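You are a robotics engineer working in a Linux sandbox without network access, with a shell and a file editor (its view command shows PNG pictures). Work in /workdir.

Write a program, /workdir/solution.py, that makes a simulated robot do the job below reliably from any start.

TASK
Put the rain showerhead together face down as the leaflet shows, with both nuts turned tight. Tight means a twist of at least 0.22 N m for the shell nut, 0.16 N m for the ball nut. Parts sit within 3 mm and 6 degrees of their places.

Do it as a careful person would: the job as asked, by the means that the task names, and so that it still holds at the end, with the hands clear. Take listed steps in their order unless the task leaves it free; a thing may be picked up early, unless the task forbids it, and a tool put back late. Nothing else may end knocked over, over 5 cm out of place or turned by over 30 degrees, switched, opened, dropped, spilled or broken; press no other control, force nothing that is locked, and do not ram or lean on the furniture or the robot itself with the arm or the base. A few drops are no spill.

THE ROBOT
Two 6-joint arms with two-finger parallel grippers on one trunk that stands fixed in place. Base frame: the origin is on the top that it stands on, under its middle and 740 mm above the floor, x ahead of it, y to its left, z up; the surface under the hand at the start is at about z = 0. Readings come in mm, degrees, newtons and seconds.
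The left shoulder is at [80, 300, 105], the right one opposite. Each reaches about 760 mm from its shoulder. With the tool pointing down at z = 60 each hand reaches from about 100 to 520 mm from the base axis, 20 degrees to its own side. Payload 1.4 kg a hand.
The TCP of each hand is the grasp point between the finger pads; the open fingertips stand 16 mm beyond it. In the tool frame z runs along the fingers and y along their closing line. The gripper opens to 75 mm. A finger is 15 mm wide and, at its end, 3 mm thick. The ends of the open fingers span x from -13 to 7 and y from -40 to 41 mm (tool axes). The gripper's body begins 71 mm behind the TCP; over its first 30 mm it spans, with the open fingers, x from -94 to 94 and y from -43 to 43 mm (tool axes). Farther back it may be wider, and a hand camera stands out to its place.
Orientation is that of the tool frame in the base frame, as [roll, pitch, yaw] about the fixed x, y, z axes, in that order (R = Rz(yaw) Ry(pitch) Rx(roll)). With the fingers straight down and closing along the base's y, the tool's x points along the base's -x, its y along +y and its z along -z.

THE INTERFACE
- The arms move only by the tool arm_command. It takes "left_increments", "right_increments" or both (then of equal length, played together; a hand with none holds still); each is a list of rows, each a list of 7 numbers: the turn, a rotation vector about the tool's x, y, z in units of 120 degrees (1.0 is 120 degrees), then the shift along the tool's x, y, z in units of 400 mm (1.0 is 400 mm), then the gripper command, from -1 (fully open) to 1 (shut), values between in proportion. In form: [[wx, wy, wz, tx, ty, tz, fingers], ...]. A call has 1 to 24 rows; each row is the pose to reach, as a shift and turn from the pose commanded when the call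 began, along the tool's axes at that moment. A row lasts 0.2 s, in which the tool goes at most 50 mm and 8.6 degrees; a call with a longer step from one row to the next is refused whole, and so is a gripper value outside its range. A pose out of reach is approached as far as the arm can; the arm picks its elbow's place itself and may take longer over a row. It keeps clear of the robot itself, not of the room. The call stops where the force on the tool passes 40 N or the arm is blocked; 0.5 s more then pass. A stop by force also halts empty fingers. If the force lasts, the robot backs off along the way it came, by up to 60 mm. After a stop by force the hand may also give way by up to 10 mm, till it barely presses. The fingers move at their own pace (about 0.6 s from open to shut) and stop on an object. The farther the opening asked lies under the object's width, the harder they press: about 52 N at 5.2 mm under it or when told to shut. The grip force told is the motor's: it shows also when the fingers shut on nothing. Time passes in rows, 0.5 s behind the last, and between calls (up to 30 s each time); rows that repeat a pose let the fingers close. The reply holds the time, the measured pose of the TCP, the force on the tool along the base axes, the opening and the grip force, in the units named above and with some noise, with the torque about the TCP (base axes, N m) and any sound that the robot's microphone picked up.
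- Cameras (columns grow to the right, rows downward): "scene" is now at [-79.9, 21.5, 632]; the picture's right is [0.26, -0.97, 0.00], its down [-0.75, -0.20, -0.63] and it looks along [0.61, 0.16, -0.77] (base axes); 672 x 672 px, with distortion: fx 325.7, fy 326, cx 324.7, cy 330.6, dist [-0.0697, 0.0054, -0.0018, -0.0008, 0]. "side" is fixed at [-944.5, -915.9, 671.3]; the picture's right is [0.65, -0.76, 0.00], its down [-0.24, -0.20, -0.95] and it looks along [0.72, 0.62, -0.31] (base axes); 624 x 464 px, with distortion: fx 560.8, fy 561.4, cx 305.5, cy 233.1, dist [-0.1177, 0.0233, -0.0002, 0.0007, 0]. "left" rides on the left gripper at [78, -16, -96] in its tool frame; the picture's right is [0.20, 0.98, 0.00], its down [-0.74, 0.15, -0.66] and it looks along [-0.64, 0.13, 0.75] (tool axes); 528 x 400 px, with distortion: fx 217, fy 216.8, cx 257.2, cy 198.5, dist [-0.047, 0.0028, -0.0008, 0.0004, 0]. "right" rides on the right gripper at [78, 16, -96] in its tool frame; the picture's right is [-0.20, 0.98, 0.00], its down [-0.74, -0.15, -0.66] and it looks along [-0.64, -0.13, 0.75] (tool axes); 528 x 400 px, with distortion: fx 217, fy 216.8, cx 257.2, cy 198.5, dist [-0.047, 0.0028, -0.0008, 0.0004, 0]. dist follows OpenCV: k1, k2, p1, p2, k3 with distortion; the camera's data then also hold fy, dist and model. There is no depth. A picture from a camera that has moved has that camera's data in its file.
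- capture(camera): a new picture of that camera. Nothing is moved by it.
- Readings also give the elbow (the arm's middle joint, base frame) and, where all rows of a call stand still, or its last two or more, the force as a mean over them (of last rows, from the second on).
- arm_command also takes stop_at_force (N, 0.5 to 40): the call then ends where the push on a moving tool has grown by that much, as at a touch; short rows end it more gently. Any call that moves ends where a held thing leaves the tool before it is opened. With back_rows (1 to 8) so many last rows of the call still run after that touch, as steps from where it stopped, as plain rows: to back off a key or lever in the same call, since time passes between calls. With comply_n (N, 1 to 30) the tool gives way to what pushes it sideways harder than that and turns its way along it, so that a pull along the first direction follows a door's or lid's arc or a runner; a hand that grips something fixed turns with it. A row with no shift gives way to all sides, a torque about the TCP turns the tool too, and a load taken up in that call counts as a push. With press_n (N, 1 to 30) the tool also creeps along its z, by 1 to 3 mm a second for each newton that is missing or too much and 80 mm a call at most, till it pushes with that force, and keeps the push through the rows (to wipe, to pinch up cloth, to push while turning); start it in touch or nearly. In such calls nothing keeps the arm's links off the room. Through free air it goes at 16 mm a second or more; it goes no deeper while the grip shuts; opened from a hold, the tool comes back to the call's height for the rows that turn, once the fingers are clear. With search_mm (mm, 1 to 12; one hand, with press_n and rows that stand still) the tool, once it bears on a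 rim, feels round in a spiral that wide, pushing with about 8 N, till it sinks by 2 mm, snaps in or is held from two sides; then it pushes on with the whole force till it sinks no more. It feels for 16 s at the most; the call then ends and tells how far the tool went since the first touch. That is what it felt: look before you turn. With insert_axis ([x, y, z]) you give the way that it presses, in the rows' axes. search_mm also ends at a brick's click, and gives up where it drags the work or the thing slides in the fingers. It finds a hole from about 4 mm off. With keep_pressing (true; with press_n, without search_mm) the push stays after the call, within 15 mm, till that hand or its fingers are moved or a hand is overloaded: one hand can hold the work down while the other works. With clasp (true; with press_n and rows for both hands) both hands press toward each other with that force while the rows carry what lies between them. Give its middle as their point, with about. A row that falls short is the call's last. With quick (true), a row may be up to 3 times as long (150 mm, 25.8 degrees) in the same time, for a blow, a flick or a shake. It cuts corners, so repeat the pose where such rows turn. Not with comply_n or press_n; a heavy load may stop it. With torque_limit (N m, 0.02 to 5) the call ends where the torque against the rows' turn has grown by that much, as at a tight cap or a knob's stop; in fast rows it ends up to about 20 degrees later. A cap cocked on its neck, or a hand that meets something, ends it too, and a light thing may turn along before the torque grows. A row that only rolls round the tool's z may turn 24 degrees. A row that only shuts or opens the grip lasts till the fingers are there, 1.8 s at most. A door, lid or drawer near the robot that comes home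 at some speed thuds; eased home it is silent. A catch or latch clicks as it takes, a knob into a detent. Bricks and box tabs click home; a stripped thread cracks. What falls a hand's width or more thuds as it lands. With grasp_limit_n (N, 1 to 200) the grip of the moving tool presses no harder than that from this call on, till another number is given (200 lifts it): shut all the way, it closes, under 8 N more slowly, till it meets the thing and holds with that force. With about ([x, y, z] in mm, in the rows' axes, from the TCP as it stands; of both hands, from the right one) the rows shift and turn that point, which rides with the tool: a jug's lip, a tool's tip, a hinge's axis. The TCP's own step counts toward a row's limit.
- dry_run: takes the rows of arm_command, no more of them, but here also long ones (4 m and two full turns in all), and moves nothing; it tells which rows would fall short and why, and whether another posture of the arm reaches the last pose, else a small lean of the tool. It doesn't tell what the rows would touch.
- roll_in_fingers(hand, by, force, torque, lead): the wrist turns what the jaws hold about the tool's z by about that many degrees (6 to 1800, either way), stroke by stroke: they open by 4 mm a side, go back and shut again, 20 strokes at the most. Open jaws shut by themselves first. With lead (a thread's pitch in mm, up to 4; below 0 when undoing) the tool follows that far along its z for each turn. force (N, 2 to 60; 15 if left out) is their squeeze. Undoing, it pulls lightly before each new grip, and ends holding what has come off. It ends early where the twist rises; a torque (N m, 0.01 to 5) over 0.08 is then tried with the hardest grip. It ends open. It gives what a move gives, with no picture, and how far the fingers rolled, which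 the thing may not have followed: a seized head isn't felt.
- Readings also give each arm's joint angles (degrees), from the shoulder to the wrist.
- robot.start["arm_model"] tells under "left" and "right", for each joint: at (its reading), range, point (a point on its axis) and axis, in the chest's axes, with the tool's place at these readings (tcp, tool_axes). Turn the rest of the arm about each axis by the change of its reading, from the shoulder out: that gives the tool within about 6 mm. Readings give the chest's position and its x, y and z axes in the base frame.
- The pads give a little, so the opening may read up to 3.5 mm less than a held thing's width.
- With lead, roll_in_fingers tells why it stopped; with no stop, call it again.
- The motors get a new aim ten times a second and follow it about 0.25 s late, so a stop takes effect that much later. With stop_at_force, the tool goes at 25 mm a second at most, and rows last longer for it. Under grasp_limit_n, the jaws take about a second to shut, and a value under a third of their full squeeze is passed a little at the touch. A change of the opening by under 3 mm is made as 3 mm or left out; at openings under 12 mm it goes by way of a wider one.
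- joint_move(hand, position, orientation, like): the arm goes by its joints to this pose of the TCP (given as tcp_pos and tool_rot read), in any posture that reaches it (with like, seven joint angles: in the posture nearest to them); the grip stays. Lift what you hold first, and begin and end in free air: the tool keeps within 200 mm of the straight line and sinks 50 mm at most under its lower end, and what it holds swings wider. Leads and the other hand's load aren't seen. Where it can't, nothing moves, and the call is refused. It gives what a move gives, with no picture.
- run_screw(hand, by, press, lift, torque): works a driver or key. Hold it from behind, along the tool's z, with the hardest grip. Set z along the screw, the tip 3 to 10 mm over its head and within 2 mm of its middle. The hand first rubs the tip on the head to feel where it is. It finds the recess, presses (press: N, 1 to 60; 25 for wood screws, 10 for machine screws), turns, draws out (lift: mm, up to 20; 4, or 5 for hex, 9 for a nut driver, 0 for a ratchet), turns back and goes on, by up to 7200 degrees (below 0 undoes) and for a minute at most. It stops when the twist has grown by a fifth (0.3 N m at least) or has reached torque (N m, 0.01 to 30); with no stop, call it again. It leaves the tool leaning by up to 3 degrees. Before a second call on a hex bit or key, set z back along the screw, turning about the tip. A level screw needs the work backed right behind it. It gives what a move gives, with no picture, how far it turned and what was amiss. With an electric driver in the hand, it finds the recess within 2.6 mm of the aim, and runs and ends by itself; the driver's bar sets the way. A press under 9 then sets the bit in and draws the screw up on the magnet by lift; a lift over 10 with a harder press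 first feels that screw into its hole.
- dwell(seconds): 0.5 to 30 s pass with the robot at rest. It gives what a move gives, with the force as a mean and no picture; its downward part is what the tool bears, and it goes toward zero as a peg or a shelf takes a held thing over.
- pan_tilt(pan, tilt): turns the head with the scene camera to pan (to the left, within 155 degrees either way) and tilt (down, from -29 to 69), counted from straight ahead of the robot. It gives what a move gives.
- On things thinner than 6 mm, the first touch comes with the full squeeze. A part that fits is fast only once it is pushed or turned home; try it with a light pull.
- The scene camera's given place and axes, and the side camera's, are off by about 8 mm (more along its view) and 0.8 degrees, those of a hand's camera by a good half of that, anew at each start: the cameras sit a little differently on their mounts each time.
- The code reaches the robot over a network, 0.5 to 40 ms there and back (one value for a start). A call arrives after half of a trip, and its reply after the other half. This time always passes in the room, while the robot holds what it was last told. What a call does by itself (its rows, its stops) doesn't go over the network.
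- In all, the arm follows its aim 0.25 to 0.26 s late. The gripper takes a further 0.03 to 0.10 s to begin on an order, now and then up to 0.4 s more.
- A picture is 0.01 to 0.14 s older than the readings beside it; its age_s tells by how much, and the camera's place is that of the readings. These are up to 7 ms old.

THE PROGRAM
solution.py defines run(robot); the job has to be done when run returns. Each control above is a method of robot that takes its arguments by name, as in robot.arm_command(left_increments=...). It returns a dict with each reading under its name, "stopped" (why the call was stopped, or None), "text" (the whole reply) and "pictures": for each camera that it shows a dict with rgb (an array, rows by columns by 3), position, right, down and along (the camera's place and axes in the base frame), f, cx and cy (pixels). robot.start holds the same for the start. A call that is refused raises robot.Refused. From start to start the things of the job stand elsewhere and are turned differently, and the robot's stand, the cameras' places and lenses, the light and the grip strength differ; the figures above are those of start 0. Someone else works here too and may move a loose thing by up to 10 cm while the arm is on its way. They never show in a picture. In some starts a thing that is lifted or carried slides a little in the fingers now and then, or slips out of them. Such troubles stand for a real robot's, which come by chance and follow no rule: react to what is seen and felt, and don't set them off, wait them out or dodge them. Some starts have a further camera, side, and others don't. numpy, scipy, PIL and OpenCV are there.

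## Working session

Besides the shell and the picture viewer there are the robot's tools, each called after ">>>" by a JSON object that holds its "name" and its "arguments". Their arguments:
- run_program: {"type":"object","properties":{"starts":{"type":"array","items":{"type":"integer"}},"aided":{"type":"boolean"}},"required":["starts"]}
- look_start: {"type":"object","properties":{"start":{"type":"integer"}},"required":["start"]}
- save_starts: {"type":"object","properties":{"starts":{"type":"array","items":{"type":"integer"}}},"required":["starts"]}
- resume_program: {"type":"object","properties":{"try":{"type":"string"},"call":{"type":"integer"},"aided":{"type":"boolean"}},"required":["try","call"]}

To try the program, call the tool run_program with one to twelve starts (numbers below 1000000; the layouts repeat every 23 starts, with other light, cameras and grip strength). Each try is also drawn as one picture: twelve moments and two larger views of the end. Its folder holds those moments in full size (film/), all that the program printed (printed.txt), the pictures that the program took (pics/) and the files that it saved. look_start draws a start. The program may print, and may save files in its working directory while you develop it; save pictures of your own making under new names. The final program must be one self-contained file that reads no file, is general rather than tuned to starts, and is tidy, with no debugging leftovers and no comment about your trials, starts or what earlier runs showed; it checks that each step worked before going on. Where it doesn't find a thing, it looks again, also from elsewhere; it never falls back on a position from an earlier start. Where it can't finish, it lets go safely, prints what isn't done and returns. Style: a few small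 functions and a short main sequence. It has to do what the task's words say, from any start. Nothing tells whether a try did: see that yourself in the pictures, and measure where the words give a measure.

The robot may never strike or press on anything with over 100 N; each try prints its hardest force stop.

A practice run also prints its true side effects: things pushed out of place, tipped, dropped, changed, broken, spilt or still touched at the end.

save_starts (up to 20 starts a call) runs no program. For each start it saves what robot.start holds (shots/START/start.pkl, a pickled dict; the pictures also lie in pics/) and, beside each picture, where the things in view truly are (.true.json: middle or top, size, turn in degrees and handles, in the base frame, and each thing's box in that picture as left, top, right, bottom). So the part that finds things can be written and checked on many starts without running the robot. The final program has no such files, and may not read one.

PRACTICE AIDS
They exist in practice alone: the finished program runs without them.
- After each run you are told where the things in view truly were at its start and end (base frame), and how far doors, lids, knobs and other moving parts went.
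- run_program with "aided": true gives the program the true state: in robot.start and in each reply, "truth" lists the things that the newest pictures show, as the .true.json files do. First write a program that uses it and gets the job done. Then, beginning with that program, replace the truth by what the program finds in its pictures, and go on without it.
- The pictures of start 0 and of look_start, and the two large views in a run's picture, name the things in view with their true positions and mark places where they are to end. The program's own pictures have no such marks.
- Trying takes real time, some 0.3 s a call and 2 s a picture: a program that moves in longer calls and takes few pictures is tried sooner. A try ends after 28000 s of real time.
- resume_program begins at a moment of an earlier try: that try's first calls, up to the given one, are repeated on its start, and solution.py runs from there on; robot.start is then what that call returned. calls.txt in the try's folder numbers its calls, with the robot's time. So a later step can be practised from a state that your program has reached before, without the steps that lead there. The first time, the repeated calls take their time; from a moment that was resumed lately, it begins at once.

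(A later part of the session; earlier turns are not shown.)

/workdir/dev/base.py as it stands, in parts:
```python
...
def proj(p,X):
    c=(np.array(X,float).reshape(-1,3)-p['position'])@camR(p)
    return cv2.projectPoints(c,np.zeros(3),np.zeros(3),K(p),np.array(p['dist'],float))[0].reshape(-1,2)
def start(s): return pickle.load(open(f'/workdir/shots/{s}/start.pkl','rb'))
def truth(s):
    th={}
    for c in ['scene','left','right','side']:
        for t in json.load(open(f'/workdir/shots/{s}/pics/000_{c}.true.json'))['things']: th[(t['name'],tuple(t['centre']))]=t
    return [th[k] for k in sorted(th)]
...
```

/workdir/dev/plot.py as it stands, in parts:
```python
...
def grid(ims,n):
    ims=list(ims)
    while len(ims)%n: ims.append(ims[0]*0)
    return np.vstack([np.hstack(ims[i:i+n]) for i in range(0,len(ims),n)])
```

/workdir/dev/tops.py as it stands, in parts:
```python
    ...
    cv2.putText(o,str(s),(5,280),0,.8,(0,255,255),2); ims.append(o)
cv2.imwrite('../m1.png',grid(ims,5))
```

View /workdir/m1.png

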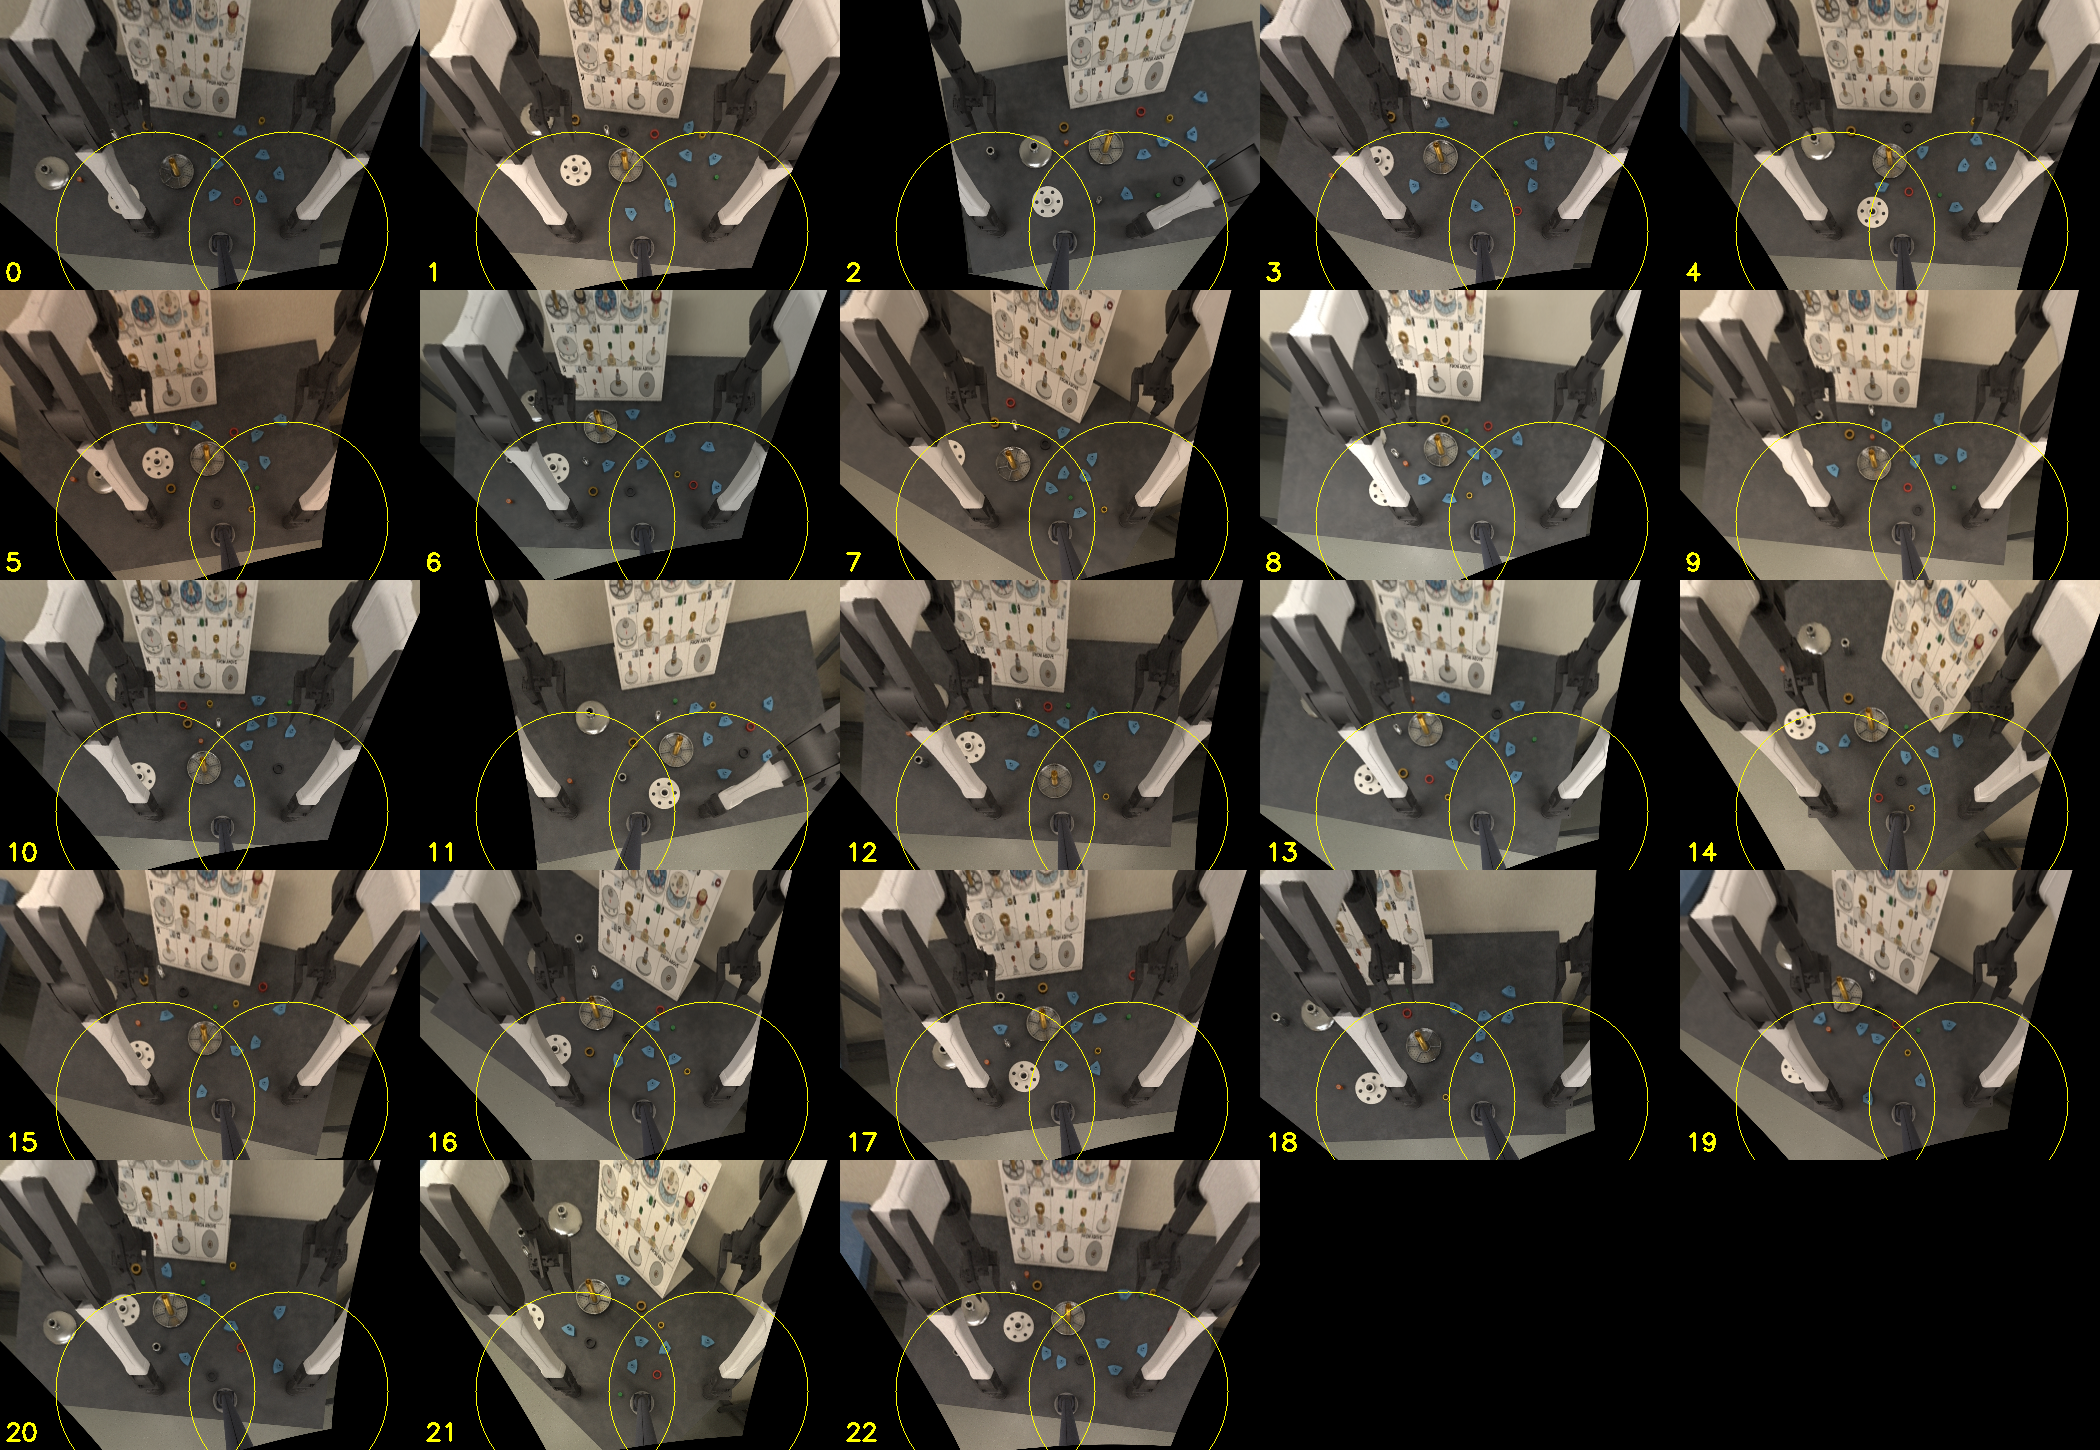

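```bash
mkdir -p /workdir/src; cd /workdir
cat > src/a_geometry.py <<'E'
"""Puts the rain showerhead together, face down, in the leaflet's order."""
import cv2
import numpy as np
from scipy import ndimage
from scipy.spatial.transform import Rotation

# ---------------------------------------------------------------- geometry
# Lengths are in mm, angles in degrees, poses are 4 x 4 matrices.

UP = np.array([0.0, 0.0, 1.0])


def pose(position=(0, 0, 0), rotation=np.eye(3)):
    T = np.eye(4)
    T[:3, :3], T[:3, 3] = rotation, position
    return T


def turn(vector):
    return cv2.Rodrigues(np.radians(np.asarray(vector, float)))[0]


def turn_vector(rotation):
    return Rotation.from_matrix(rotation).as_rotvec(degrees=True)


def inverse(T):
    return pose(-T[:3, :3].T @ T[:3, 3], T[:3, :3].T)


def apply(T, points):
    return np.asarray(points, float) @ T[:3, :3].T + T[:3, 3]


def upright(position, yaw=0.0):
    return pose(position, turn([0, 0, yaw]))


def raised(T, height):
    return pose([0, 0, height]) @ T


def nudged(T, change):
    """T shifted by change[:3] and turned by change[3:], both in its own axes."""
    return T @ pose(change[:3], turn(change[3:]))


def difference(A, B):
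    """The change that nudges A onto B."""
    D = inverse(A) @ B
    return np.r_[D[:3, 3], turn_vector(D[:3, :3])]


def bearing(vector):
    return np.degrees(np.arctan2(vector[1], vector[0]))


def heading(angle):
    return np.array([np.cos(np.radians(angle)), np.sin(np.radians(angle)), 0.0])


def wrap(angle, period=360.0):
    return (angle + period / 2) % period - period / 2


def norm(v):
    return np.linalg.norm(v, axis=-1)


def unit(v):
    return v / np.maximum(norm(v), 1e-9)[..., None]


# -------------------------------------------------------------- kinematics
# Joints: base swing, shoulder, elbow, wrist pitch, wrist yaw, roll.

BASES = {"left": np.array([60.0, 300.0, 0.0]), "right": np.array([60.0, -300.0, 0.0])}
SHOULDER = np.array([20.0, 0.0, 105.0])
UPPER_ARM = np.array([0.0, 0.0, 264.0])
FOREARM = np.array([-60.0, 0.0, 245.0])
WRIST = np.array([0.0, 0.0, 74.0])
HAND = np.array([44.0, 0.0, 166.3])
JOINT_LOW = np.array([-145.0, -85.0, 3.0, -87.5, -86.0, -117.5])
JOINT_HIGH = np.array([145.0, 115.0, 172.0, 87.5, 86.0, 117.5])


def chain(base, q):
    """The shoulder, elbow, two wrist points and TCP, and the tool's rotation."""
    swing = turn([0, 0, q[0]])
    points = [base + swing @ SHOULDER]
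    for link, pitch in zip((UPPER_ARM, FOREARM, WRIST), np.cumsum(q[1:4])):
        R = swing @ turn([0, pitch, 0])
        points.append(points[-1] + R @ link)
    R = R @ turn([q[4], 0, 0]) @ turn([0, 0, q[5]])
    return np.array(points + [points[-1] + R @ HAND]), R


def forward(base, q):
    points, R = chain(base, q)
    return pose(points[-1], R)


def joints_for(base, T):
    """Joint angles for a tool pose; beyond reach the elbow comes out under its limit."""
    centre = T[:3, 3] - T[:3, :3] @ HAND - base
    swing = bearing(centre)
    M = turn([0, 0, -swing]) @ T[:3, :3]
    pitch = np.degrees(np.arctan2(M[0, 2], M[2, 2])) % 360
    yaw = -np.degrees(np.arcsin(np.clip(M[1, 2], -1, 1)))
    roll = np.degrees(np.arctan2(M[1, 0], M[1, 1]))
    x, _, z = turn([0, 0, -swing]) @ centre - turn([0, pitch, 0]) @ WRIST - SHOULDER
    a, b = norm(UPPER_ARM), norm(FOREARM)
    bend = np.arccos(np.clip((x * x + z * z - a * a - b * b) / (2 * a * b), -1, 1))
    shoulder = np.degrees(np.arctan2(x, z) - np.arctan2(b * np.sin(bend), a + b * np.cos(bend)))
    elbow = np.degrees(bend - np.arctan2(FOREARM[0], FOREARM[2]))
    return np.array([swing, shoulder, elbow, pitch - shoulder - elbow, yaw, roll])


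def tool_pose(base, position, lean=0.0, spin=0.0):
    """Fingers down, spun about their own axis, then leaning away from the arm's base."""
    swing = bearing(np.asarray(position) - base)
    return pose(position, turn([0, 0, swing]) @ turn([0, 180 - lean, 0]) @ turn([0, 0, spin]))
E
cat > dev/rec.py <<'E'
"""dev only: wraps the robot and logs every call"""
import pickle, time
class Rec:
    def __init__(s,robot):
        s._r=robot; s.start=robot.start; s.Refused=robot.Refused; s.n=0; s.truth=robot.start.get('truth')
        s.f=open('calls.pkl','wb'); s.t0=time.time(); s.note('start',s._slim(robot.start))
    def _slim(s,r):
        d={k:v for k,v in r.items() if k!='pictures'}
        d['pictures']={c:{k:v for k,v in p.items() if k!='rgb'} for c,p in r.get('pictures',{}).items()}
        return d
    def note(s,tag,data):
        pickle.dump(dict(n=s.n,name=tag,data=data,t=time.time()-s.t0),s.f); s.f.flush()
    def __getattr__(s,name):
        fn=getattr(s._r,name)
        def call(**kw):
            s.n+=1
            r=fn(**kw)
            if r.get('truth') is not None: s.truth=r['truth']
            s.note(name,dict(args=kw,reply=s._slim(r)))
            for p in r.get('pictures',{}).values(): p['n']=s.n
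            return r
        return call
def load(run):
    out=[]
    with open(run+'/calls.pkl','rb') as f:
        while True:
            try: out.append(pickle.load(f))
            except (EOFError,pickle.UnpicklingError): return out
def pics(run):
    "pictures with the last readings before them"
    import cv2
    L=load(run); last=L[0]['data']; out=[]; hist=[last]; tag=None
    for e in L[1:]:
        if e['name']=='tag': tag=e['data']
        if not isinstance(e['data'],dict) or 'reply' not in e['data']: continue
        r=e['data']['reply']
        if 'clock' in r: last=r; hist.append(r)
        if e['name']=='capture':
            c=e['data']['args']['camera']; p=dict(r['pictures'][c]); p['n']=e['n']
            p['rgb']=cv2.imread(f"{run}/pics/{e['n']:03d}_{c}.png")[...,::-1].copy()
            out.append(dict(cam=c,pic=p,read=last,hist=list(hist),truth=r.get('truth'),n=e['n'],tag=tag))
    return out
E
cat > dev/collect.py <<'E'
import sys; sys.path[:0]=['/workdir/dev','/workdir/src']
from a_geometry import *
from rec import Rec
class A:
    def __init__(s,r,h):
        s.r=r;s.h=h;s.b=BASES[h];s.last=r.start;s.g=-1;s.qc=s.q
    @property
    def T(s): return pose(s.last[s.h+'_tcp_pos'],Rotation.from_euler('xyz',s.last[s.h+'_tool_rot'],degrees=True).as_matrix())
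    @property
    def q(s): return joints_for(s.b,s.T)
    def sync(s,T):
        s.last=s.r.joint_move(hand=s.h,position=T[:3,3].tolist(),orientation=Rotation.from_matrix(T[:3,:3]).as_euler('xyz',degrees=True).tolist()); s.qc=joints_for(s.b,T)
    def go(s,T,hold=2):
        T0=forward(s.b,s.qc)
        def pol(T):
            d=T[:3,3]-s.b; a=bearing(d); return np.array([a,norm(d[:2]),d[2]]),turn([0,0,-a])@T[:3,:3]
        (a,Ra),(b,Rb)=pol(T0),pol(T); w=turn_vector(Ra.T@Rb)
        for n in range(1,200):
            qs=[]
            for t in np.linspace(0,1,n+1)[1:]:
                c=a+(b-a)*t
                qs.append(np.clip(joints_for(s.b,pose(s.b+heading(c[0])*c[1]+UP*c[2],turn([0,0,c[0]])@Ra@turn(w*t))),JOINT_LOW,JOINT_HIGH))
            Ts=[T0]+[forward(s.b,q) for q in qs]
            D=np.array([difference(x,y) for x,y in zip(Ts,Ts[1:])])
            if norm(D[:,:3]).max()<60 and norm(D[:,3:]).max()<16: break
        qs+=[qs[-1]]*hold
        for i in range(0,len(qs),24):
            T0=forward(s.b,s.qc); rows=[]
            for q in qs[i:i+24]:
                d=difference(T0,forward(s.b,q)); rows.append(np.r_[d[3:]/120,d[:3]/400,s.g].tolist())
            q0=s.q; s.last=s.r.arm_command(**{s.h+'_increments':rows},quick=True)
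            s.r.note('move',dict(hand=s.h,qs=[s.qc]+qs[i:i+24],q0=q0,q=s.q)); s.qc=q
            if s.last['stopped'] or 'short' in s.last['text']: print(s.last['text'])
    def pic(s,tag): s.r.note('tag',tag); s.r.capture(camera=s.h)
def ok(b,T,m=4):
    q=joints_for(b,T); return np.all(q>JOINT_LOW+[m,m,20,m,m,m]) and np.all(q<JOINT_HIGH-m)
def run(robot):
    r=Rec(robot); arms=[A(r,h) for h in BASES]; rng=np.random.default_rng(int(r.start['pictures']['scene']['f']*10))
    plate=np.array([t for t in r.truth if t['name']=='face plate'][0]['centre'])*[1,1,0]
    for a in arms:
        az=a.q[0]
        a.sync(tool_pose(a.b,a.b+heading(az)*230+UP*150,10))
        a.go(tool_pose(a.b,a.b+heading(-15 if a.h=='left' else 20)*300+UP*340,70))
        for g in (-1,-.33,.33,.9):
            a.g=g; a.go(forward(a.b,a.qc),hold=3); a.pic('grip')
        a.g=-1
        a.go(tool_pose(a.b,a.b+heading(0)*130+UP*140,0))
        a.go(tool_pose(a.b,a.b+heading(110 if a.h=='left' else -110)*130+UP*140,0))
    for pan in (40,5,-30):
        r.pan_tilt(pan=pan,tilt=52); r.note('tag','scene'); r.capture(camera='scene')
    for a in arms:
        park=forward(a.b,a.qc)
        a.go(tool_pose(a.b,a.b+heading(0)*150+UP*140,0))
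        Ts=[]
        while len(Ts)<28:
            d=plate-a.b
            near=len(Ts)<18
            az=bearing(d)+rng.uniform(-25,25) if near else (rng.uniform(-55,55) if a.h=='left' else rng.uniform(15,60))
            rad=rng.uniform(200,norm(d)+60 if near else 430)
            T=tool_pose(a.b,a.b+heading(az)*rad+UP*rng.uniform(125,170),rng.uniform(-3,30),rng.uniform(-112,112))
            T=nudged(T,np.r_[0,0,0,rng.uniform(-6,6,2),0])
            c=apply(inverse(T),plate)-[78,0,-96]
            if not ok(a.b,T) or (near and (unit(c)@unit(np.array([-.45,0,.9]))<.85 or norm(c)>380)): continue
            Ts.append(T)
        while Ts:
            i=np.argmin([np.abs((joints_for(a.b,T)-a.qc)*[1,.5,.3,.5,.5,1]).max()+rng.uniform(0,25) for T in Ts])
            a.go(Ts.pop(i)); a.pic('cal')
        a.go(tool_pose(a.b,a.b+heading(0)*130+UP*140,0)); a.go(park)
    import time; print('real',time.time()-r.t0)
E
cat > solution.py <<'E'
import sys; sys.path.insert(0,'/workdir/dev')
from collect import run
E
cd dev; python3 -c "
import sys; sys.path.insert(0,'../src')
from a_geometry import *
import pickle
st=pickle.load(open('../shots/2/start.pkl','rb'))
for h in BASES:
    T=pose(st[h+'_tcp_pos'],Rotation.from_euler('xyz',st[h+'_tool_rot'],degrees=True).as_matrix()); q=joints_for(BASES[h],T); print(q.round(2),st[h+'_joint angles'],difference(T,forward(BASES[h],q)).round(5))
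b=BASES['left']; print(joints_for(b,tool_pose(b,b+[300,0,340],70)),joints_for(b,tool_pose(b,b+[130,0,140],0)))
"
```

```text
[-0.53 24.67 76.25 79.36  0.7  -0.93] [0.5, 24.7, 0.0, 76.2, 79.4, 89.3, 0.9] [-0.  0.  0.  0. -0.  0.]
[-58.87   2.01 102.79  75.96   0.47 -58.46] [-58.9, 2.0, 0.0, 102.7, 76.0, 90.5, -58.5] [ 0.  0. -0.  0. -0.  0.]
[  0.         -32.76043567 103.75224549  39.00819017  -0.
   0.        ] [  0.         -21.44041216 118.46912074  82.97129142  -0.
   0.        ]
```

>>> {"name": "run_program", "arguments": {"starts": [1,3,5,8,10,22], "aided": true}}

```text
start 1: the program ran to its end; ended at 129 s after 148 calls; force stops 0; side effects: none; picture: runs/009_start1/film.png
truly, at the start (base frame, mm): face plate middle [368.0, 69.0, 38.0], turned -60.0 degrees; nozzle pad middle [301.0, -132.0, 10.0], turned -76.0 degrees; nozzle pad middle [158.0, 47.0, 10.0], turned 119.0 degrees; nozzle pad middle [194.0, -121.0, 10.0], turned 92.0 degrees; nozzle pad middle [537.0, -209.0, 10.0], turned -102.0 degrees; nozzle pad middle [416.0, -200.0, 10.0], turned 145.0 degrees; nozzle pad middle [398.0, -322.0, 10.0], turned -143.0 degrees; jet ring middle [525.0, 80.0, 4.0], turned -48.0 degrees; spreader disc middle [354.0, 293.0, 7.0], turned -109.0 degrees; stem seal middle [510.0, -59.0, 4.0], turned 15.0 degrees; back shell middle [582.0, 466.0, 17.0], turned 133.0 degrees; flow limiter middle [314.0, -330.0, 6.0], turned -12.0 degrees; ball seat middle [504.0, -271.0, 5.0], turned 93.0 degrees; ball joint middle [511.0, 149.0, 20.0], turned -79.0 degrees; inlet strainer middle [238.0, 405.0, 8.0], turned -73.0 degrees; shell nut middle [574.0, 294.0, 5.0], turned 38.0 degrees
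truly, at the end (base frame, mm): face plate middle [368.0, 69.0, 38.0], turned -60.0 degrees; nozzle pad middle [301.0, -132.0, 10.0], turned -76.0 degrees; nozzle pad middle [158.0, 47.0, 10.0], turned 119.0 degrees; nozzle pad middle [194.0, -121.0, 10.0], turned 92.0 degrees; nozzle pad middle [537.0, -209.0, 10.0], turned -102.0 degrees; nozzle pad middle [416.0, -200.0, 10.0], turned 145.0 degrees; nozzle pad middle [398.0, -322.0, 10.0], turned -143.0 degrees; jet ring middle [525.0, 80.0, 4.0], turned -48.0 degrees; spreader disc middle [354.0, 293.0, 7.0], turned -109.0 degrees; stem seal middle [510.0, -59.0, 4.0], turned 15.0 degrees; back shell middle [582.0, 466.0, 17.0], turned 133.0 degrees; flow limiter middle [314.0, -330.0, 6.0], turned -12.0 degrees; ball seat middle [504.0, -271.0, 5.0], turned 93.0 degrees; ball joint middle [511.0, 149.0, 20.0], turned -79.0 degrees; inlet strainer middle [238.0, 405.0, 8.0], turned -73.0 degrees; shell nut middle [574.0, 294.0, 5.0], turned 38.0 degrees
real 93.12249183654785

start 3: the program crashed; ended at 147 s after 149 calls; force stops 0; side effects: none; picture: runs/009_start3/film.png
truly, at the start (base frame, mm): face plate middle [383.0, 180.0, 38.0], turned -92.0 degrees; nozzle pad middle [259.0, 297.0, 10.0], turned 100.0 degrees; nozzle pad middle [170.0, 25.0, 10.0], turned -38.0 degrees; nozzle pad middle [360.0, -222.0, 10.0], turned 145.0 degrees; nozzle pad middle [541.0, 176.0, 10.0], turned -175.0 degrees; nozzle pad middle [454.0, -299.0, 10.0], turned 104.0 degrees; nozzle pad middle [262.0, -225.0, 10.0], turned 87.0 degrees; jet ring middle [321.0, -64.0, 4.0], turned 130.0 degrees; spreader disc middle [369.0, 459.0, 7.0], turned -7.0 degrees; stem seal middle [151.0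, -158.0, 4.0], turned 122.0 degrees; back shell middle [551.0, 643.0, 17.0], turned 61.0 degrees; flow limiter middle [536.0, -149.0, 6.0], turned 8.0 degrees; ball seat middle [235.0, -109.0, 5.0], turned -10.0 degrees; ball joint middle [611.0, 242.0, 20.0], turned -147.0 degrees; inlet strainer middle [300.0, 656.0, 8.0], turned 28.0 degrees; shell nut middle [562.0, 402.0, 5.0], turned -127.0 degrees
truly, at the end (base frame, mm): face plate middle [383.0, 180.0, 38.0], turned -92.0 degrees; nozzle pad middle [259.0, 297.0, 10.0], turned 100.0 degrees; nozzle pad middle [170.0, 25.0, 10.0], turned -38.0 degrees; nozzle pad middle [360.0, -222.0, 10.0], turned 145.0 degrees; nozzle pad middle [541.0, 176.0, 10.0], turned -175.0 degrees; nozzle pad middle [454.0, -299.0, 10.0], turned 104.0 degrees; nozzle pad middle [262.0, -225.0, 10.0], turned 87.0 degrees; jet ring middle [321.0, -64.0, 4.0], turned 130.0 degrees; spreader disc middle [369.0, 459.0, 7.0], turned -7.0 degrees; stem seal middle [151.0, -158.0, 4.0], turned 122.0 degrees; back shell middle [551.0, 643.0, 17.0], turned 61.0 degrees; flow limiter middle [536.0, -149.0, 6.0], turned 8.0 degrees; ball seat middle [235.0, -109.0, 5.0], turned -10.0 degrees; ball joint middle [611.0, 242.0, 20.0], turned -147.0 degrees; inlet strainer middle [300.0, 656.0, 8.0], turned 28.0 degrees; shell nut middle [562.0, 402.0, 5.0], turned -127.0 degrees
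Traceback (most recent call last):
  File "/workdir/dev/collect.py", line 67, in run
    a.go(Ts.pop(i)); a.pic('cal')
    ~~~~^^^^^^^^^^^
  File "/workdir/dev/collect.py", line 31, in go
    q0=s.q; s.last=s.r.arm_command(**{s.h+'_increments':rows},quick=True)
                   ~~~~~~~~~~~~~~~^^^^^^^^^^^^^^^^^^^^^^^^^^^^^^^^^^^^^^^
  File "/workdir/dev/rec.py", line 17, in call
    r=fn(**kw)
Refused: row 13 steps farther than a row can; nothing moved

start 5: the program ran to its end; ended at 133 s after 148 calls; force stops 0; side effects: none; picture: runs/009_start5/film.png
truly, at the start (base frame, mm): face plate middle [339.0, 66.0, 38.0], turned 174.0 degrees; nozzle pad middle [489.0, 117.0, 10.0], turned -169.0 degrees; nozzle pad middle [308.0, -93.0, 10.0], turned 104.0 degrees; nozzle pad middle [516.0, -262.0, 10.0], turned 154.0 degrees; nozzle pad middle [489.0, 312.0, 10.0], turned 132.0 degrees; nozzle pad middle [448.0, -151.0, 10.0], turned -139.0 degrees; nozzle pad middle [328.0, -189.0, 10.0], turned 113.0 degrees; jet ring middle [144.0, 25.0, 4.0], turned -153.0 degrees; spreader disc middle [326.0, 288.0, 7.0], turned 5.0 degrees; stem seal middle [461.0, -52.0, 4.0], turned 166.0 degrees; back shell middle [262.0, 530.0, 17.0], turned -84.0 degrees; flow limiter middle [210.0, -152.0, 6.0], turned -37.0 degrees; ball seat middle [117.0, -128.0, 5.0], turned -9.0 degrees; ball joint middle [454.0, 199.0, 20.0], turned 158.0 degrees; inlet strainer middle [249.0, 657.0, 8.0], turned 82.0 degrees; shell nut middle [209.0, 228.0, 5.0], turned -73.0 degrees
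truly, at the end (base frame, mm): face plate middle [339.0, 66.0, 38.0], turned 174.0 degrees; nozzle pad middle [489.0, 117.0, 10.0], turned -169.0 degrees; nozzle pad middle [308.0, -93.0, 10.0], turned 104.0 degrees; nozzle pad middle [516.0, -262.0, 10.0], turned 154.0 degrees; nozzle pad middle [489.0, 312.0, 10.0], turned 132.0 degrees; nozzle pad middle [448.0, -151.0, 10.0], turned -139.0 degrees; nozzle pad middle [328.0, -189.0, 10.0], turned 113.0 degrees; jet ring middle [144.0, 25.0, 4.0], turned -153.0 degrees; spreader disc middle [326.0, 288.0, 7.0], turned 5.0 degrees; stem seal middle [461.0, -52.0, 4.0], turned 166.0 degrees; back shell middle [262.0, 530.0, 17.0], turned -84.0 degrees; flow limiter middle [210.0, -152.0, 6.0], turned -37.0 degrees; ball seat middle [117.0, -128.0, 5.0], turned -9.0 degrees; ball joint middle [454.0, 199.0, 20.0], turned 158.0 degrees; inlet strainer middle [249.0, 657.0, 8.0], turned 82.0 degrees; shell nut middle [209.0, 228.0, 5.0], turned -73.0 degrees
real 95.88187980651855

start 8: the program crashed; ended at 150 s after 149 calls; force stops 0; side effects: none; picture: runs/009_start8/film.png
truly, at the start (base frame, mm): face plate middle [370.0, 185.0, 38.0], turned -96.0 degrees; nozzle pad middle [248.0, -21.0, 10.0], turned 93.0 degrees; nozzle pad middle [241.0, 261.0, 10.0], turned -156.0 degrees; nozzle pad middle [426.0, -158.0, 10.0], turned -75.0 degrees; nozzle pad middle [155.0, 145.0, 10.0], turned 177.0 degrees; nozzle pad middle [361.0, -59.0, 10.0], turned -141.0 degrees; nozzle pad middle [360.0, 35.0, 10.0], turned 147.0 degrees; jet ring middle [502.0, 316.0, 4.0], turned 112.0 degrees; spreader disc middle [189.0, 438.0, 7.0], turned -177.0 degrees; stem seal middle [483.0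, -26.0, 4.0], turned 132.0 degrees; back shell middle [420.0, 508.0, 17.0], turned -12.0 degrees; flow limiter middle [457.0, 71.0, 6.0], turned -36.0 degrees; ball seat middle [170.0, 56.0, 5.0], turned 117.0 degrees; ball joint middle [343.0, 379.0, 20.0], turned 114.0 degrees; inlet strainer middle [306.0, 340.0, 8.0], turned 82.0 degrees; shell nut middle [503.0, 167.0, 5.0], turned 110.0 degrees
truly, at the end (base frame, mm): face plate middle [370.0, 185.0, 38.0], turned -96.0 degrees; nozzle pad middle [248.0, -21.0, 10.0], turned 93.0 degrees; nozzle pad middle [241.0, 261.0, 10.0], turned -156.0 degrees; nozzle pad middle [426.0, -158.0, 10.0], turned -75.0 degrees; nozzle pad middle [155.0, 145.0, 10.0], turned 177.0 degrees; nozzle pad middle [361.0, -59.0, 10.0], turned -141.0 degrees; nozzle pad middle [360.0, 35.0, 10.0], turned 147.0 degrees; jet ring middle [502.0, 316.0, 4.0], turned 112.0 degrees; spreader disc middle [189.0, 438.0, 7.0], turned -177.0 degrees; stem seal middle [483.0, -26.0, 4.0], turned 132.0 degrees; back shell middle [420.0, 508.0, 17.0], turned -12.0 degrees; flow limiter middle [457.0, 71.0, 6.0], turned -36.0 degrees; ball seat middle [170.0, 56.0, 5.0], turned 117.0 degrees; ball joint middle [343.0, 379.0, 20.0], turned 114.0 degrees; inlet strainer middle [306.0, 340.0, 8.0], turned 82.0 degrees; shell nut middle [503.0, 167.0, 5.0], turned 110.0 degrees
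Traceback (most recent call last):
  File "/workdir/dev/collect.py", line 67, in run
    a.go(Ts.pop(i)); a.pic('cal')
    ~~~~^^^^^^^^^^^
  File "/workdir/dev/collect.py", line 31, in go
    q0=s.q; s.last=s.r.arm_command(**{s.h+'_increments':rows},quick=True)
                   ~~~~~~~~~~~~~~~^^^^^^^^^^^^^^^^^^^^^^^^^^^^^^^^^^^^^^^
  File "/workdir/dev/rec.py", line 17, in call
    r=fn(**kw)
Refused: row 7 steps farther than a row can; nothing moved

start 10: the program crashed; ended at 94 s after 89 calls; force stops 0; side effects: none; picture: runs/009_start10/film.png
truly, at the start (base frame, mm): face plate middle [270.0, 83.0, 38.0], turned -101.0 degrees; nozzle pad middle [469.0, -135.0, 10.0], turned -162.0 degrees; nozzle pad middle [210.0, -76.0, 10.0], turned -56.0 degrees; nozzle pad middle [376.0, -112.0, 10.0], turned 17.0 degrees; nozzle pad middle [441.0, -311.0, 10.0], turned 65.0 degrees; nozzle pad middle [585.0, -163.0, 10.0], turned -4.0 degrees; nozzle pad middle [491.0, -227.0, 10.0], turned 80.0 degrees; jet ring middle [275.0, -257.0, 4.0], turned 105.0 degrees; spreader disc middle [228.0, 372.0, 7.0], turned 129.0 degrees; stem seal middle [559.0, 181.0, 4.0], turned 60.0 degrees; back shell middle [640.0, 456.0, 17.0], turned 91.0 degrees; flow limiter middle [576.0, -306.0, 6.0], turned -93.0 degrees; ball seat middle [567.0, 59.0, 5.0], turned -47.0 degrees; ball joint middle [464.0, 18.0, 20.0], turned 110.0 degrees; inlet strainer middle [391.0, 97.0, 8.0], turned 125.0 degrees; shell nut middle [473.0, 158.0, 5.0], turned 24.0 degrees
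truly, at the end (base frame, mm): face plate middle [270.0, 83.0, 38.0], turned -101.0 degrees; nozzle pad middle [469.0, -135.0, 10.0], turned -162.0 degrees; nozzle pad middle [210.0, -76.0, 10.0], turned -56.0 degrees; nozzle pad middle [376.0, -112.0, 10.0], turned 17.0 degrees; nozzle pad middle [441.0, -311.0, 10.0], turned 65.0 degrees; nozzle pad middle [585.0, -163.0, 10.0], turned -4.0 degrees; nozzle pad middle [491.0, -227.0, 10.0], turned 80.0 degrees; jet ring middle [275.0, -257.0, 4.0], turned 105.0 degrees; spreader disc middle [228.0, 372.0, 7.0], turned 129.0 degrees; stem seal middle [559.0, 181.0, 4.0], turned 60.0 degrees; back shell middle [640.0, 456.0, 17.0], turned 91.0 degrees; flow limiter middle [576.0, -306.0, 6.0], turned -93.0 degrees; ball seat middle [567.0, 59.0, 5.0], turned -47.0 degrees; ball joint middle [464.0, 18.0, 20.0], turned 110.0 degrees; inlet strainer middle [391.0, 97.0, 8.0], turned 125.0 degrees; shell nut middle [473.0, 158.0, 5.0], turned 24.0 degrees
Traceback (most recent call last):
  File "/workdir/dev/collect.py", line 67, in run
    a.go(Ts.pop(i)); a.pic('cal')
    ~~~~^^^^^^^^^^^
  File "/workdir/dev/collect.py", line 31, in go
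    q0=s.q; s.last=s.r.arm_command(**{s.h+'_increments':rows},quick=True)
                   ~~~~~~~~~~~~~~~^^^^^^^^^^^^^^^^^^^^^^^^^^^^^^^^^^^^^^^
  File "/workdir/dev/rec.py", line 17, in call
    r=fn(**kw)
Refused: row 10 steps farther than a row can; nothing moved

start 22: the program ran to its end; ended at 133 s after 148 calls; force stops 0; side effects: none; picture: runs/009_start22/film.png
truly, at the start (base frame, mm): face plate middle [389.0, -8.0, 38.0], turned 153.0 degrees; nozzle pad middle [236.0, 89.0, 10.0], turned 91.0 degrees; nozzle pad middle [158.0, -217.0, 10.0], turned -7.0 degrees; nozzle pad middle [247.0, -338.0, 10.0], turned -101.0 degrees; nozzle pad middle [278.0, -162.0, 10.0], turned -9.0 degrees; nozzle pad middle [195.0, 22.0, 10.0], turned 92.0 degrees; nozzle pad middle [497.0, -262.0, 10.0], turned -9.0 degrees; jet ring middle [207.0, -67.0, 4.0], turned 91.0 degrees; spreader disc middle [359.0, 216.0, 7.0], turned -20.0 degrees; stem seal middle [335.0, -475.0, 4.0], turned -179.0 degrees; back shell middle [437.0, 425.0, 17.0], turned 3.0 degrees; flow limiter middle [492.0, -337.0, 6.0], turned 41.0 degrees; ball seat middle [504.0, -386.0, 5.0], turned 80.0 degrees; ball joint middle [524.0, 231.0, 20.0], turned -175.0 degrees; inlet strainer middle [591.0, 177.0, 8.0], turned -168.0 degrees; shell nut middle [542.0, 130.0, 5.0], turned -84.0 degrees
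truly, at the end (base frame, mm): face plate middle [389.0, -8.0, 38.0], turned 153.0 degrees; nozzle pad middle [236.0, 89.0, 10.0], turned 91.0 degrees; nozzle pad middle [158.0, -217.0, 10.0], turned -7.0 degrees; nozzle pad middle [247.0, -338.0, 10.0], turned -101.0 degrees; nozzle pad middle [278.0, -162.0, 10.0], turned -9.0 degrees; nozzle pad middle [195.0, 22.0, 10.0], turned 92.0 degrees; nozzle pad middle [497.0, -262.0, 10.0], turned -9.0 degrees; jet ring middle [207.0, -67.0, 4.0], turned 91.0 degrees; spreader disc middle [359.0, 216.0, 7.0], turned -20.0 degrees; stem seal middle [335.0, -475.0, 4.0], turned -179.0 degrees; back shell middle [437.0, 425.0, 17.0], turned 3.0 degrees; flow limiter middle [492.0, -337.0, 6.0], turned 41.0 degrees; ball seat middle [504.0, -386.0, 5.0], turned 80.0 degrees; ball joint middle [524.0, 231.0, 20.0], turned -175.0 degrees; inlet strainer middle [591.0, 177.0, 8.0], turned -168.0 degrees; shell nut middle [542.0, 130.0, 5.0], turned -84.0 degrees
real 97.92977690696716
```

```bash
cd /workdir; du -sh runs/009*
```

```text
24M	runs/009_start1
17M	runs/009_start10
26M	runs/009_start22
27M	runs/009_start3
24M	runs/009_start5
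25M	runs/009_start8
```

```bash
cd /workdir/dev
cat > v1.py <<'E'
from base import *
import rec
from plot import grid
out=[]
for s in (1,3,8):
    P=rec.pics(f'../runs/009_start{s}'); c=np.array([t for t in truth(s) if t['name']=='face plate'][0]['centre'])*[1,1,.4]
    cand=[]
    for d in P:
        if d['tag']!='cal': continue
        u=proj(d['pic'],c)[0]; dist=np.linalg.norm(c-d['pic']['position'])
        if 110<u[0]<420 and 100<u[1]<160 and (c-d['pic']['position'])@d['pic']['along']>0: cand.append((dist,d['n'],u,d))
    cand.sort(key=lambda x:x[0])
    for dist,n,u,d in (cand[0],cand[-1]):
        im=cv2.resize(cv2.getRectSubPix(d['pic']['rgb'],(220,220),tuple(u))[::-1,::-1,::-1],None,fx=3,fy=3,interpolation=cv2.INTER_CUBIC); cv2.putText(im,f'{s} {n}',(3,20),0,.6,(0,255,255)); out.append(im)
cv2.imwrite('../m1.png',grid(out,3))
E
python3 v1.py
```

```text
[ WARN:0@0.022] global loadsave.cpp:275 findDecoder imread_('../runs/009_start1/pics/006_left.png'): can't open/read file: check file path/integrity
Traceback (most recent call last):
  File "/workdir/dev/v1.py", line 6, in <module>
    P=rec.pics(f'../runs/009_start{s}'); c=np.array([t for t in truth(s) if t['name']=='face plate'][0]['centre'])*[1,1,.4]
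  File "/workdir/dev/rec.py", line 40, in pics
    p['rgb']=cv2.imread(f"{run}/pics/{e['n']:03d}_{c}.png")[...,::-1].copy()
             ~~~~~~~~~~~~~~~~~~~~~~~~~~~~~~~~~~~~~~~~~~~~~~^^^^^^^^^^
TypeError: 'NoneType' object is not subscriptable
```

View /workdir/m1.png

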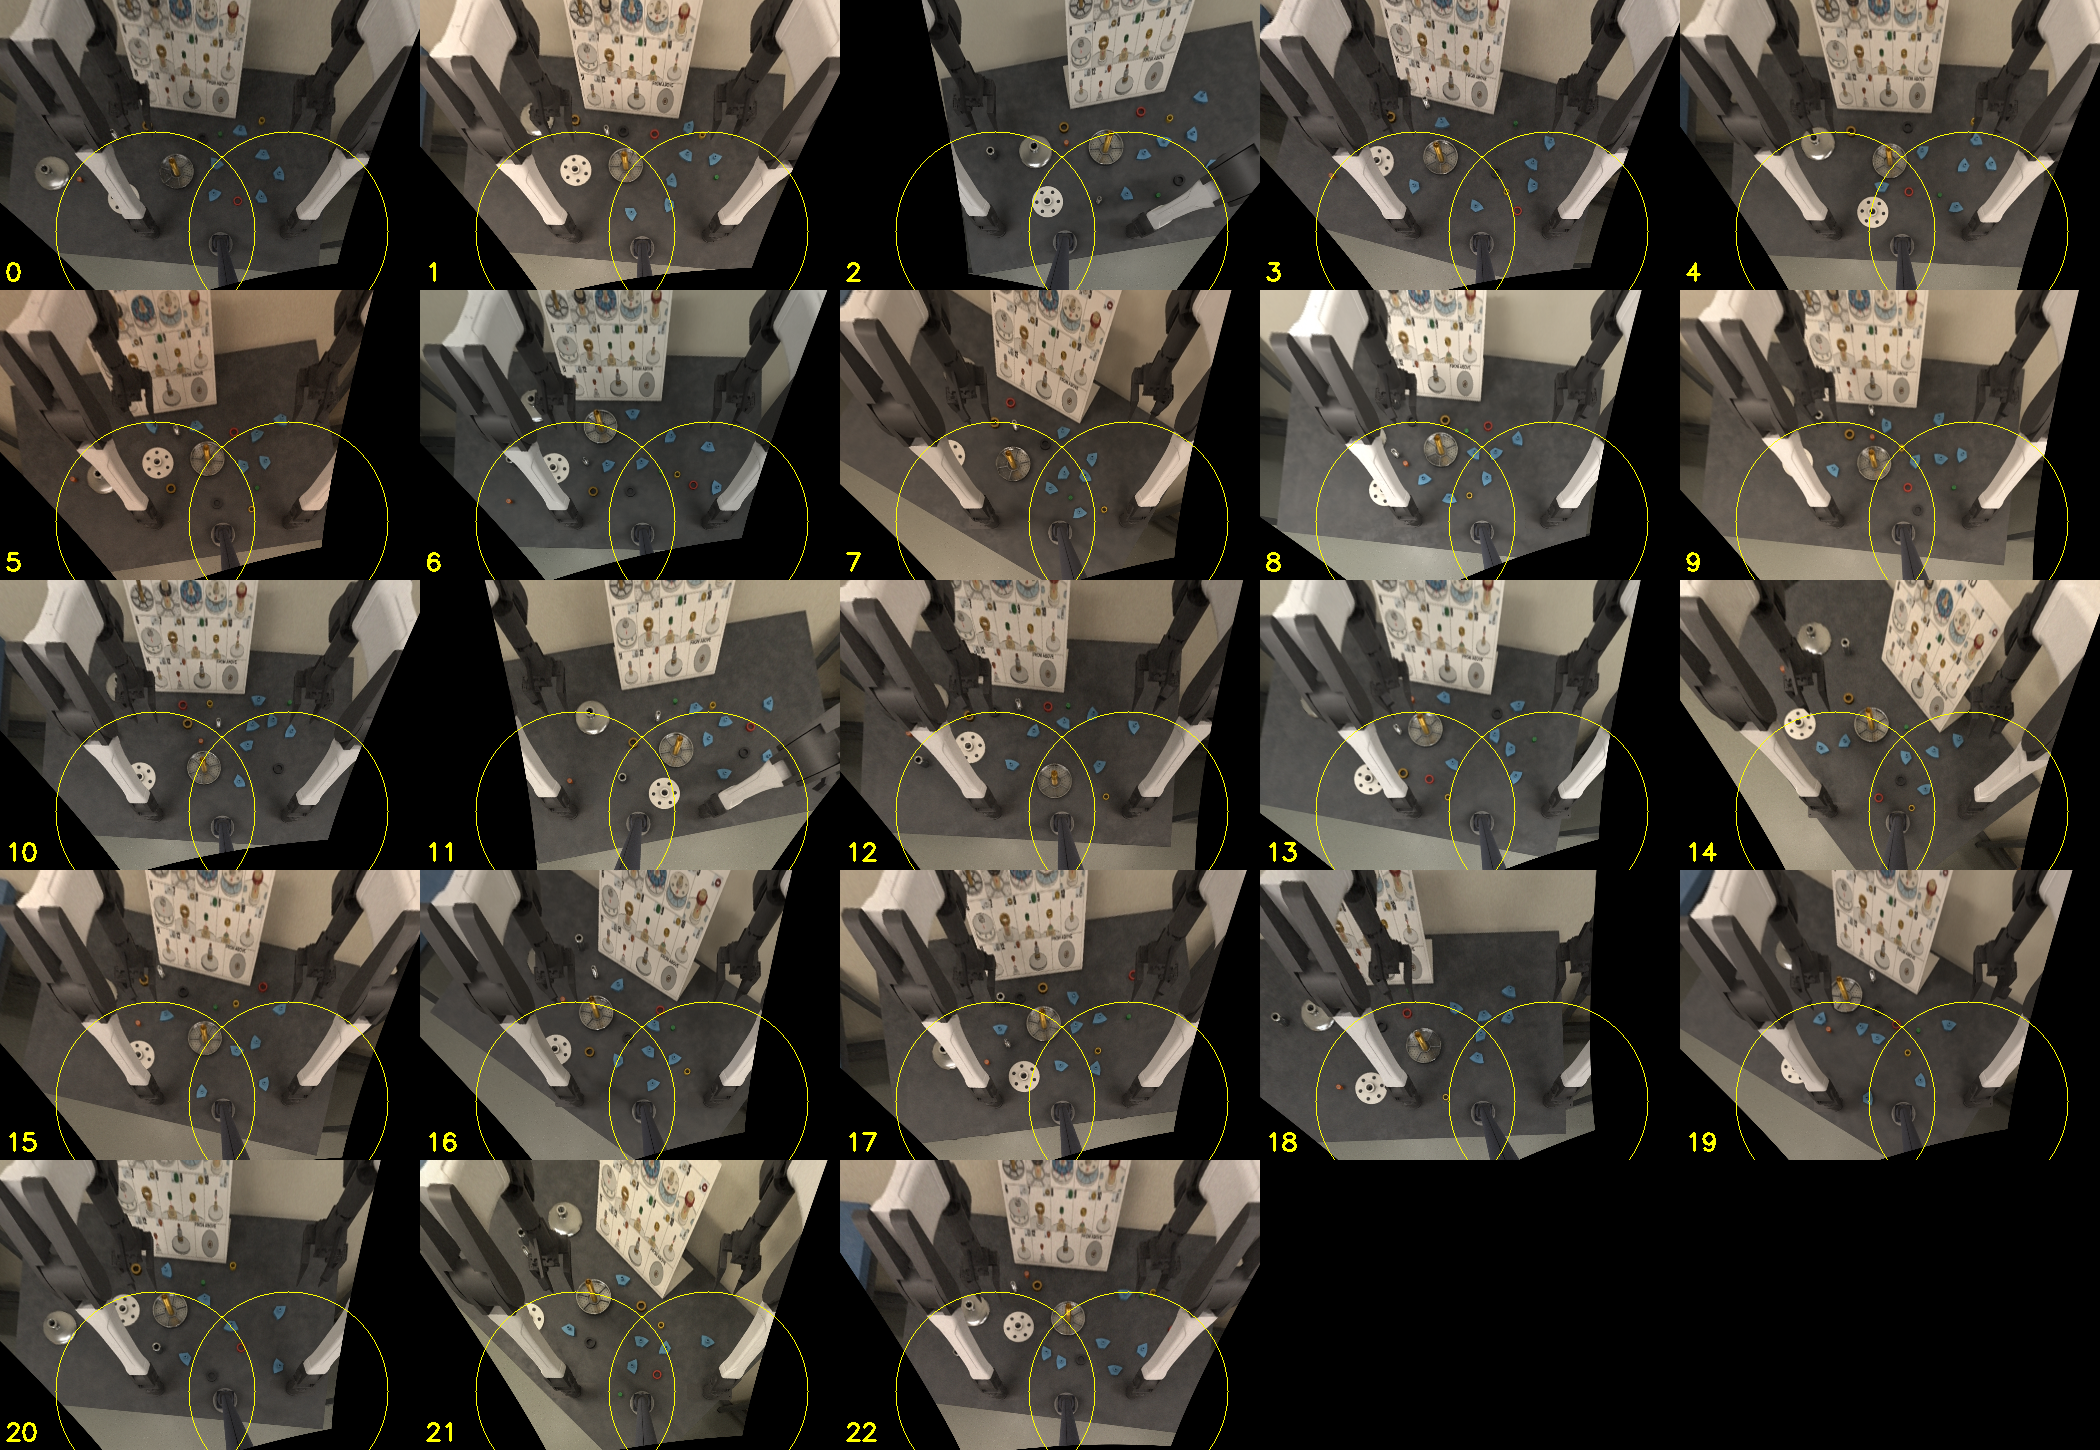

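```bash
cd /workdir; ls runs/009_start1/pics/*.png | xargs -n1 basename | tr '\n' ' '; head -12 runs/009_start1/calls.txt; ls runs/009_start10/pics/*.png | wc -l
```

```text
000_left.png 000_right.png 000_scene.png 000_side.png 004_left.png 007_left.png 009_left.png 011_left.png 019_right.png 021_right.png 023_right.png 026_right.png 031_scene.png 033_scene.png 035_scene.png 038_left.png 040_left.png 043_left.png 045_left.png 047_left.png 049_left.png 052_left.png 054_left.png 056_left.png 058_left.png 061_left.png 063_left.png 065_left.png 067_left.png 070_left.png 072_left.png 074_left.png 077_left.png 079_left.png 081_left.png 084_left.png 086_left.png 088_left.png 090_left.png 093_left.png 095_left.png 097_left.png 099_left.png 106_right.png 108_right.png 110_right.png 112_right.png 115_right.png 117_right.png 119_right.png 121_right.png 124_right.png 126_right.png 128_right.png 130_right.png 133_right.png 135_right.png 137_right.png 139_right.png 142_right.png 144_right.png 146_right.png 148_right.png 151_right.png 153_right.png 155_right.png 157_right.png 160_right.png 162_right.png 164_right.png 166_right.png 1 1.1 s joint_move
2 2.9 s arm_command
3 4.2 s arm_command
4 4.2 s capture
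5 5.7 s arm_command
6 5.7 s capture
7 7.6 s arm_command
8 7.6 s capture
9 9.2 s arm_command
10 9.2 s capture
11 11.1 s arm_command
12 13.4 s arm_command
42
```

```bash
cd /workdir/dev; python3 - <<'E'
s=open('rec.py').read()
s=s.replace("    import cv2\n","    import cv2,glob,os\n    files=sorted(glob.glob(run+'/pics/*.png'),key=lambda f:int(os.path.basename(f).split('_')[0])); files=[f for f in files if not os.path.basename(f).startswith('000_')]\n")
s=s.replace("""            p['rgb']=cv2.imread(f"{run}/pics/{e['n']:03d}_{c}.png")[...,::-1].copy()\n""","""            f=files[len(out)]; assert c in os.path.basename(f)\n            if want is None or want(e['n'],tag,c): p['rgb']=cv2.imread(f)[...,::-1].copy()\n""")
s=s.replace("def pics(run):","def pics(run,want=None):").replace("hist=list(hist),","hist=hist[-12:],file=f,")
open('rec.py','w').write(s)
E
python3 v1.py
```

```text
(no output)
```

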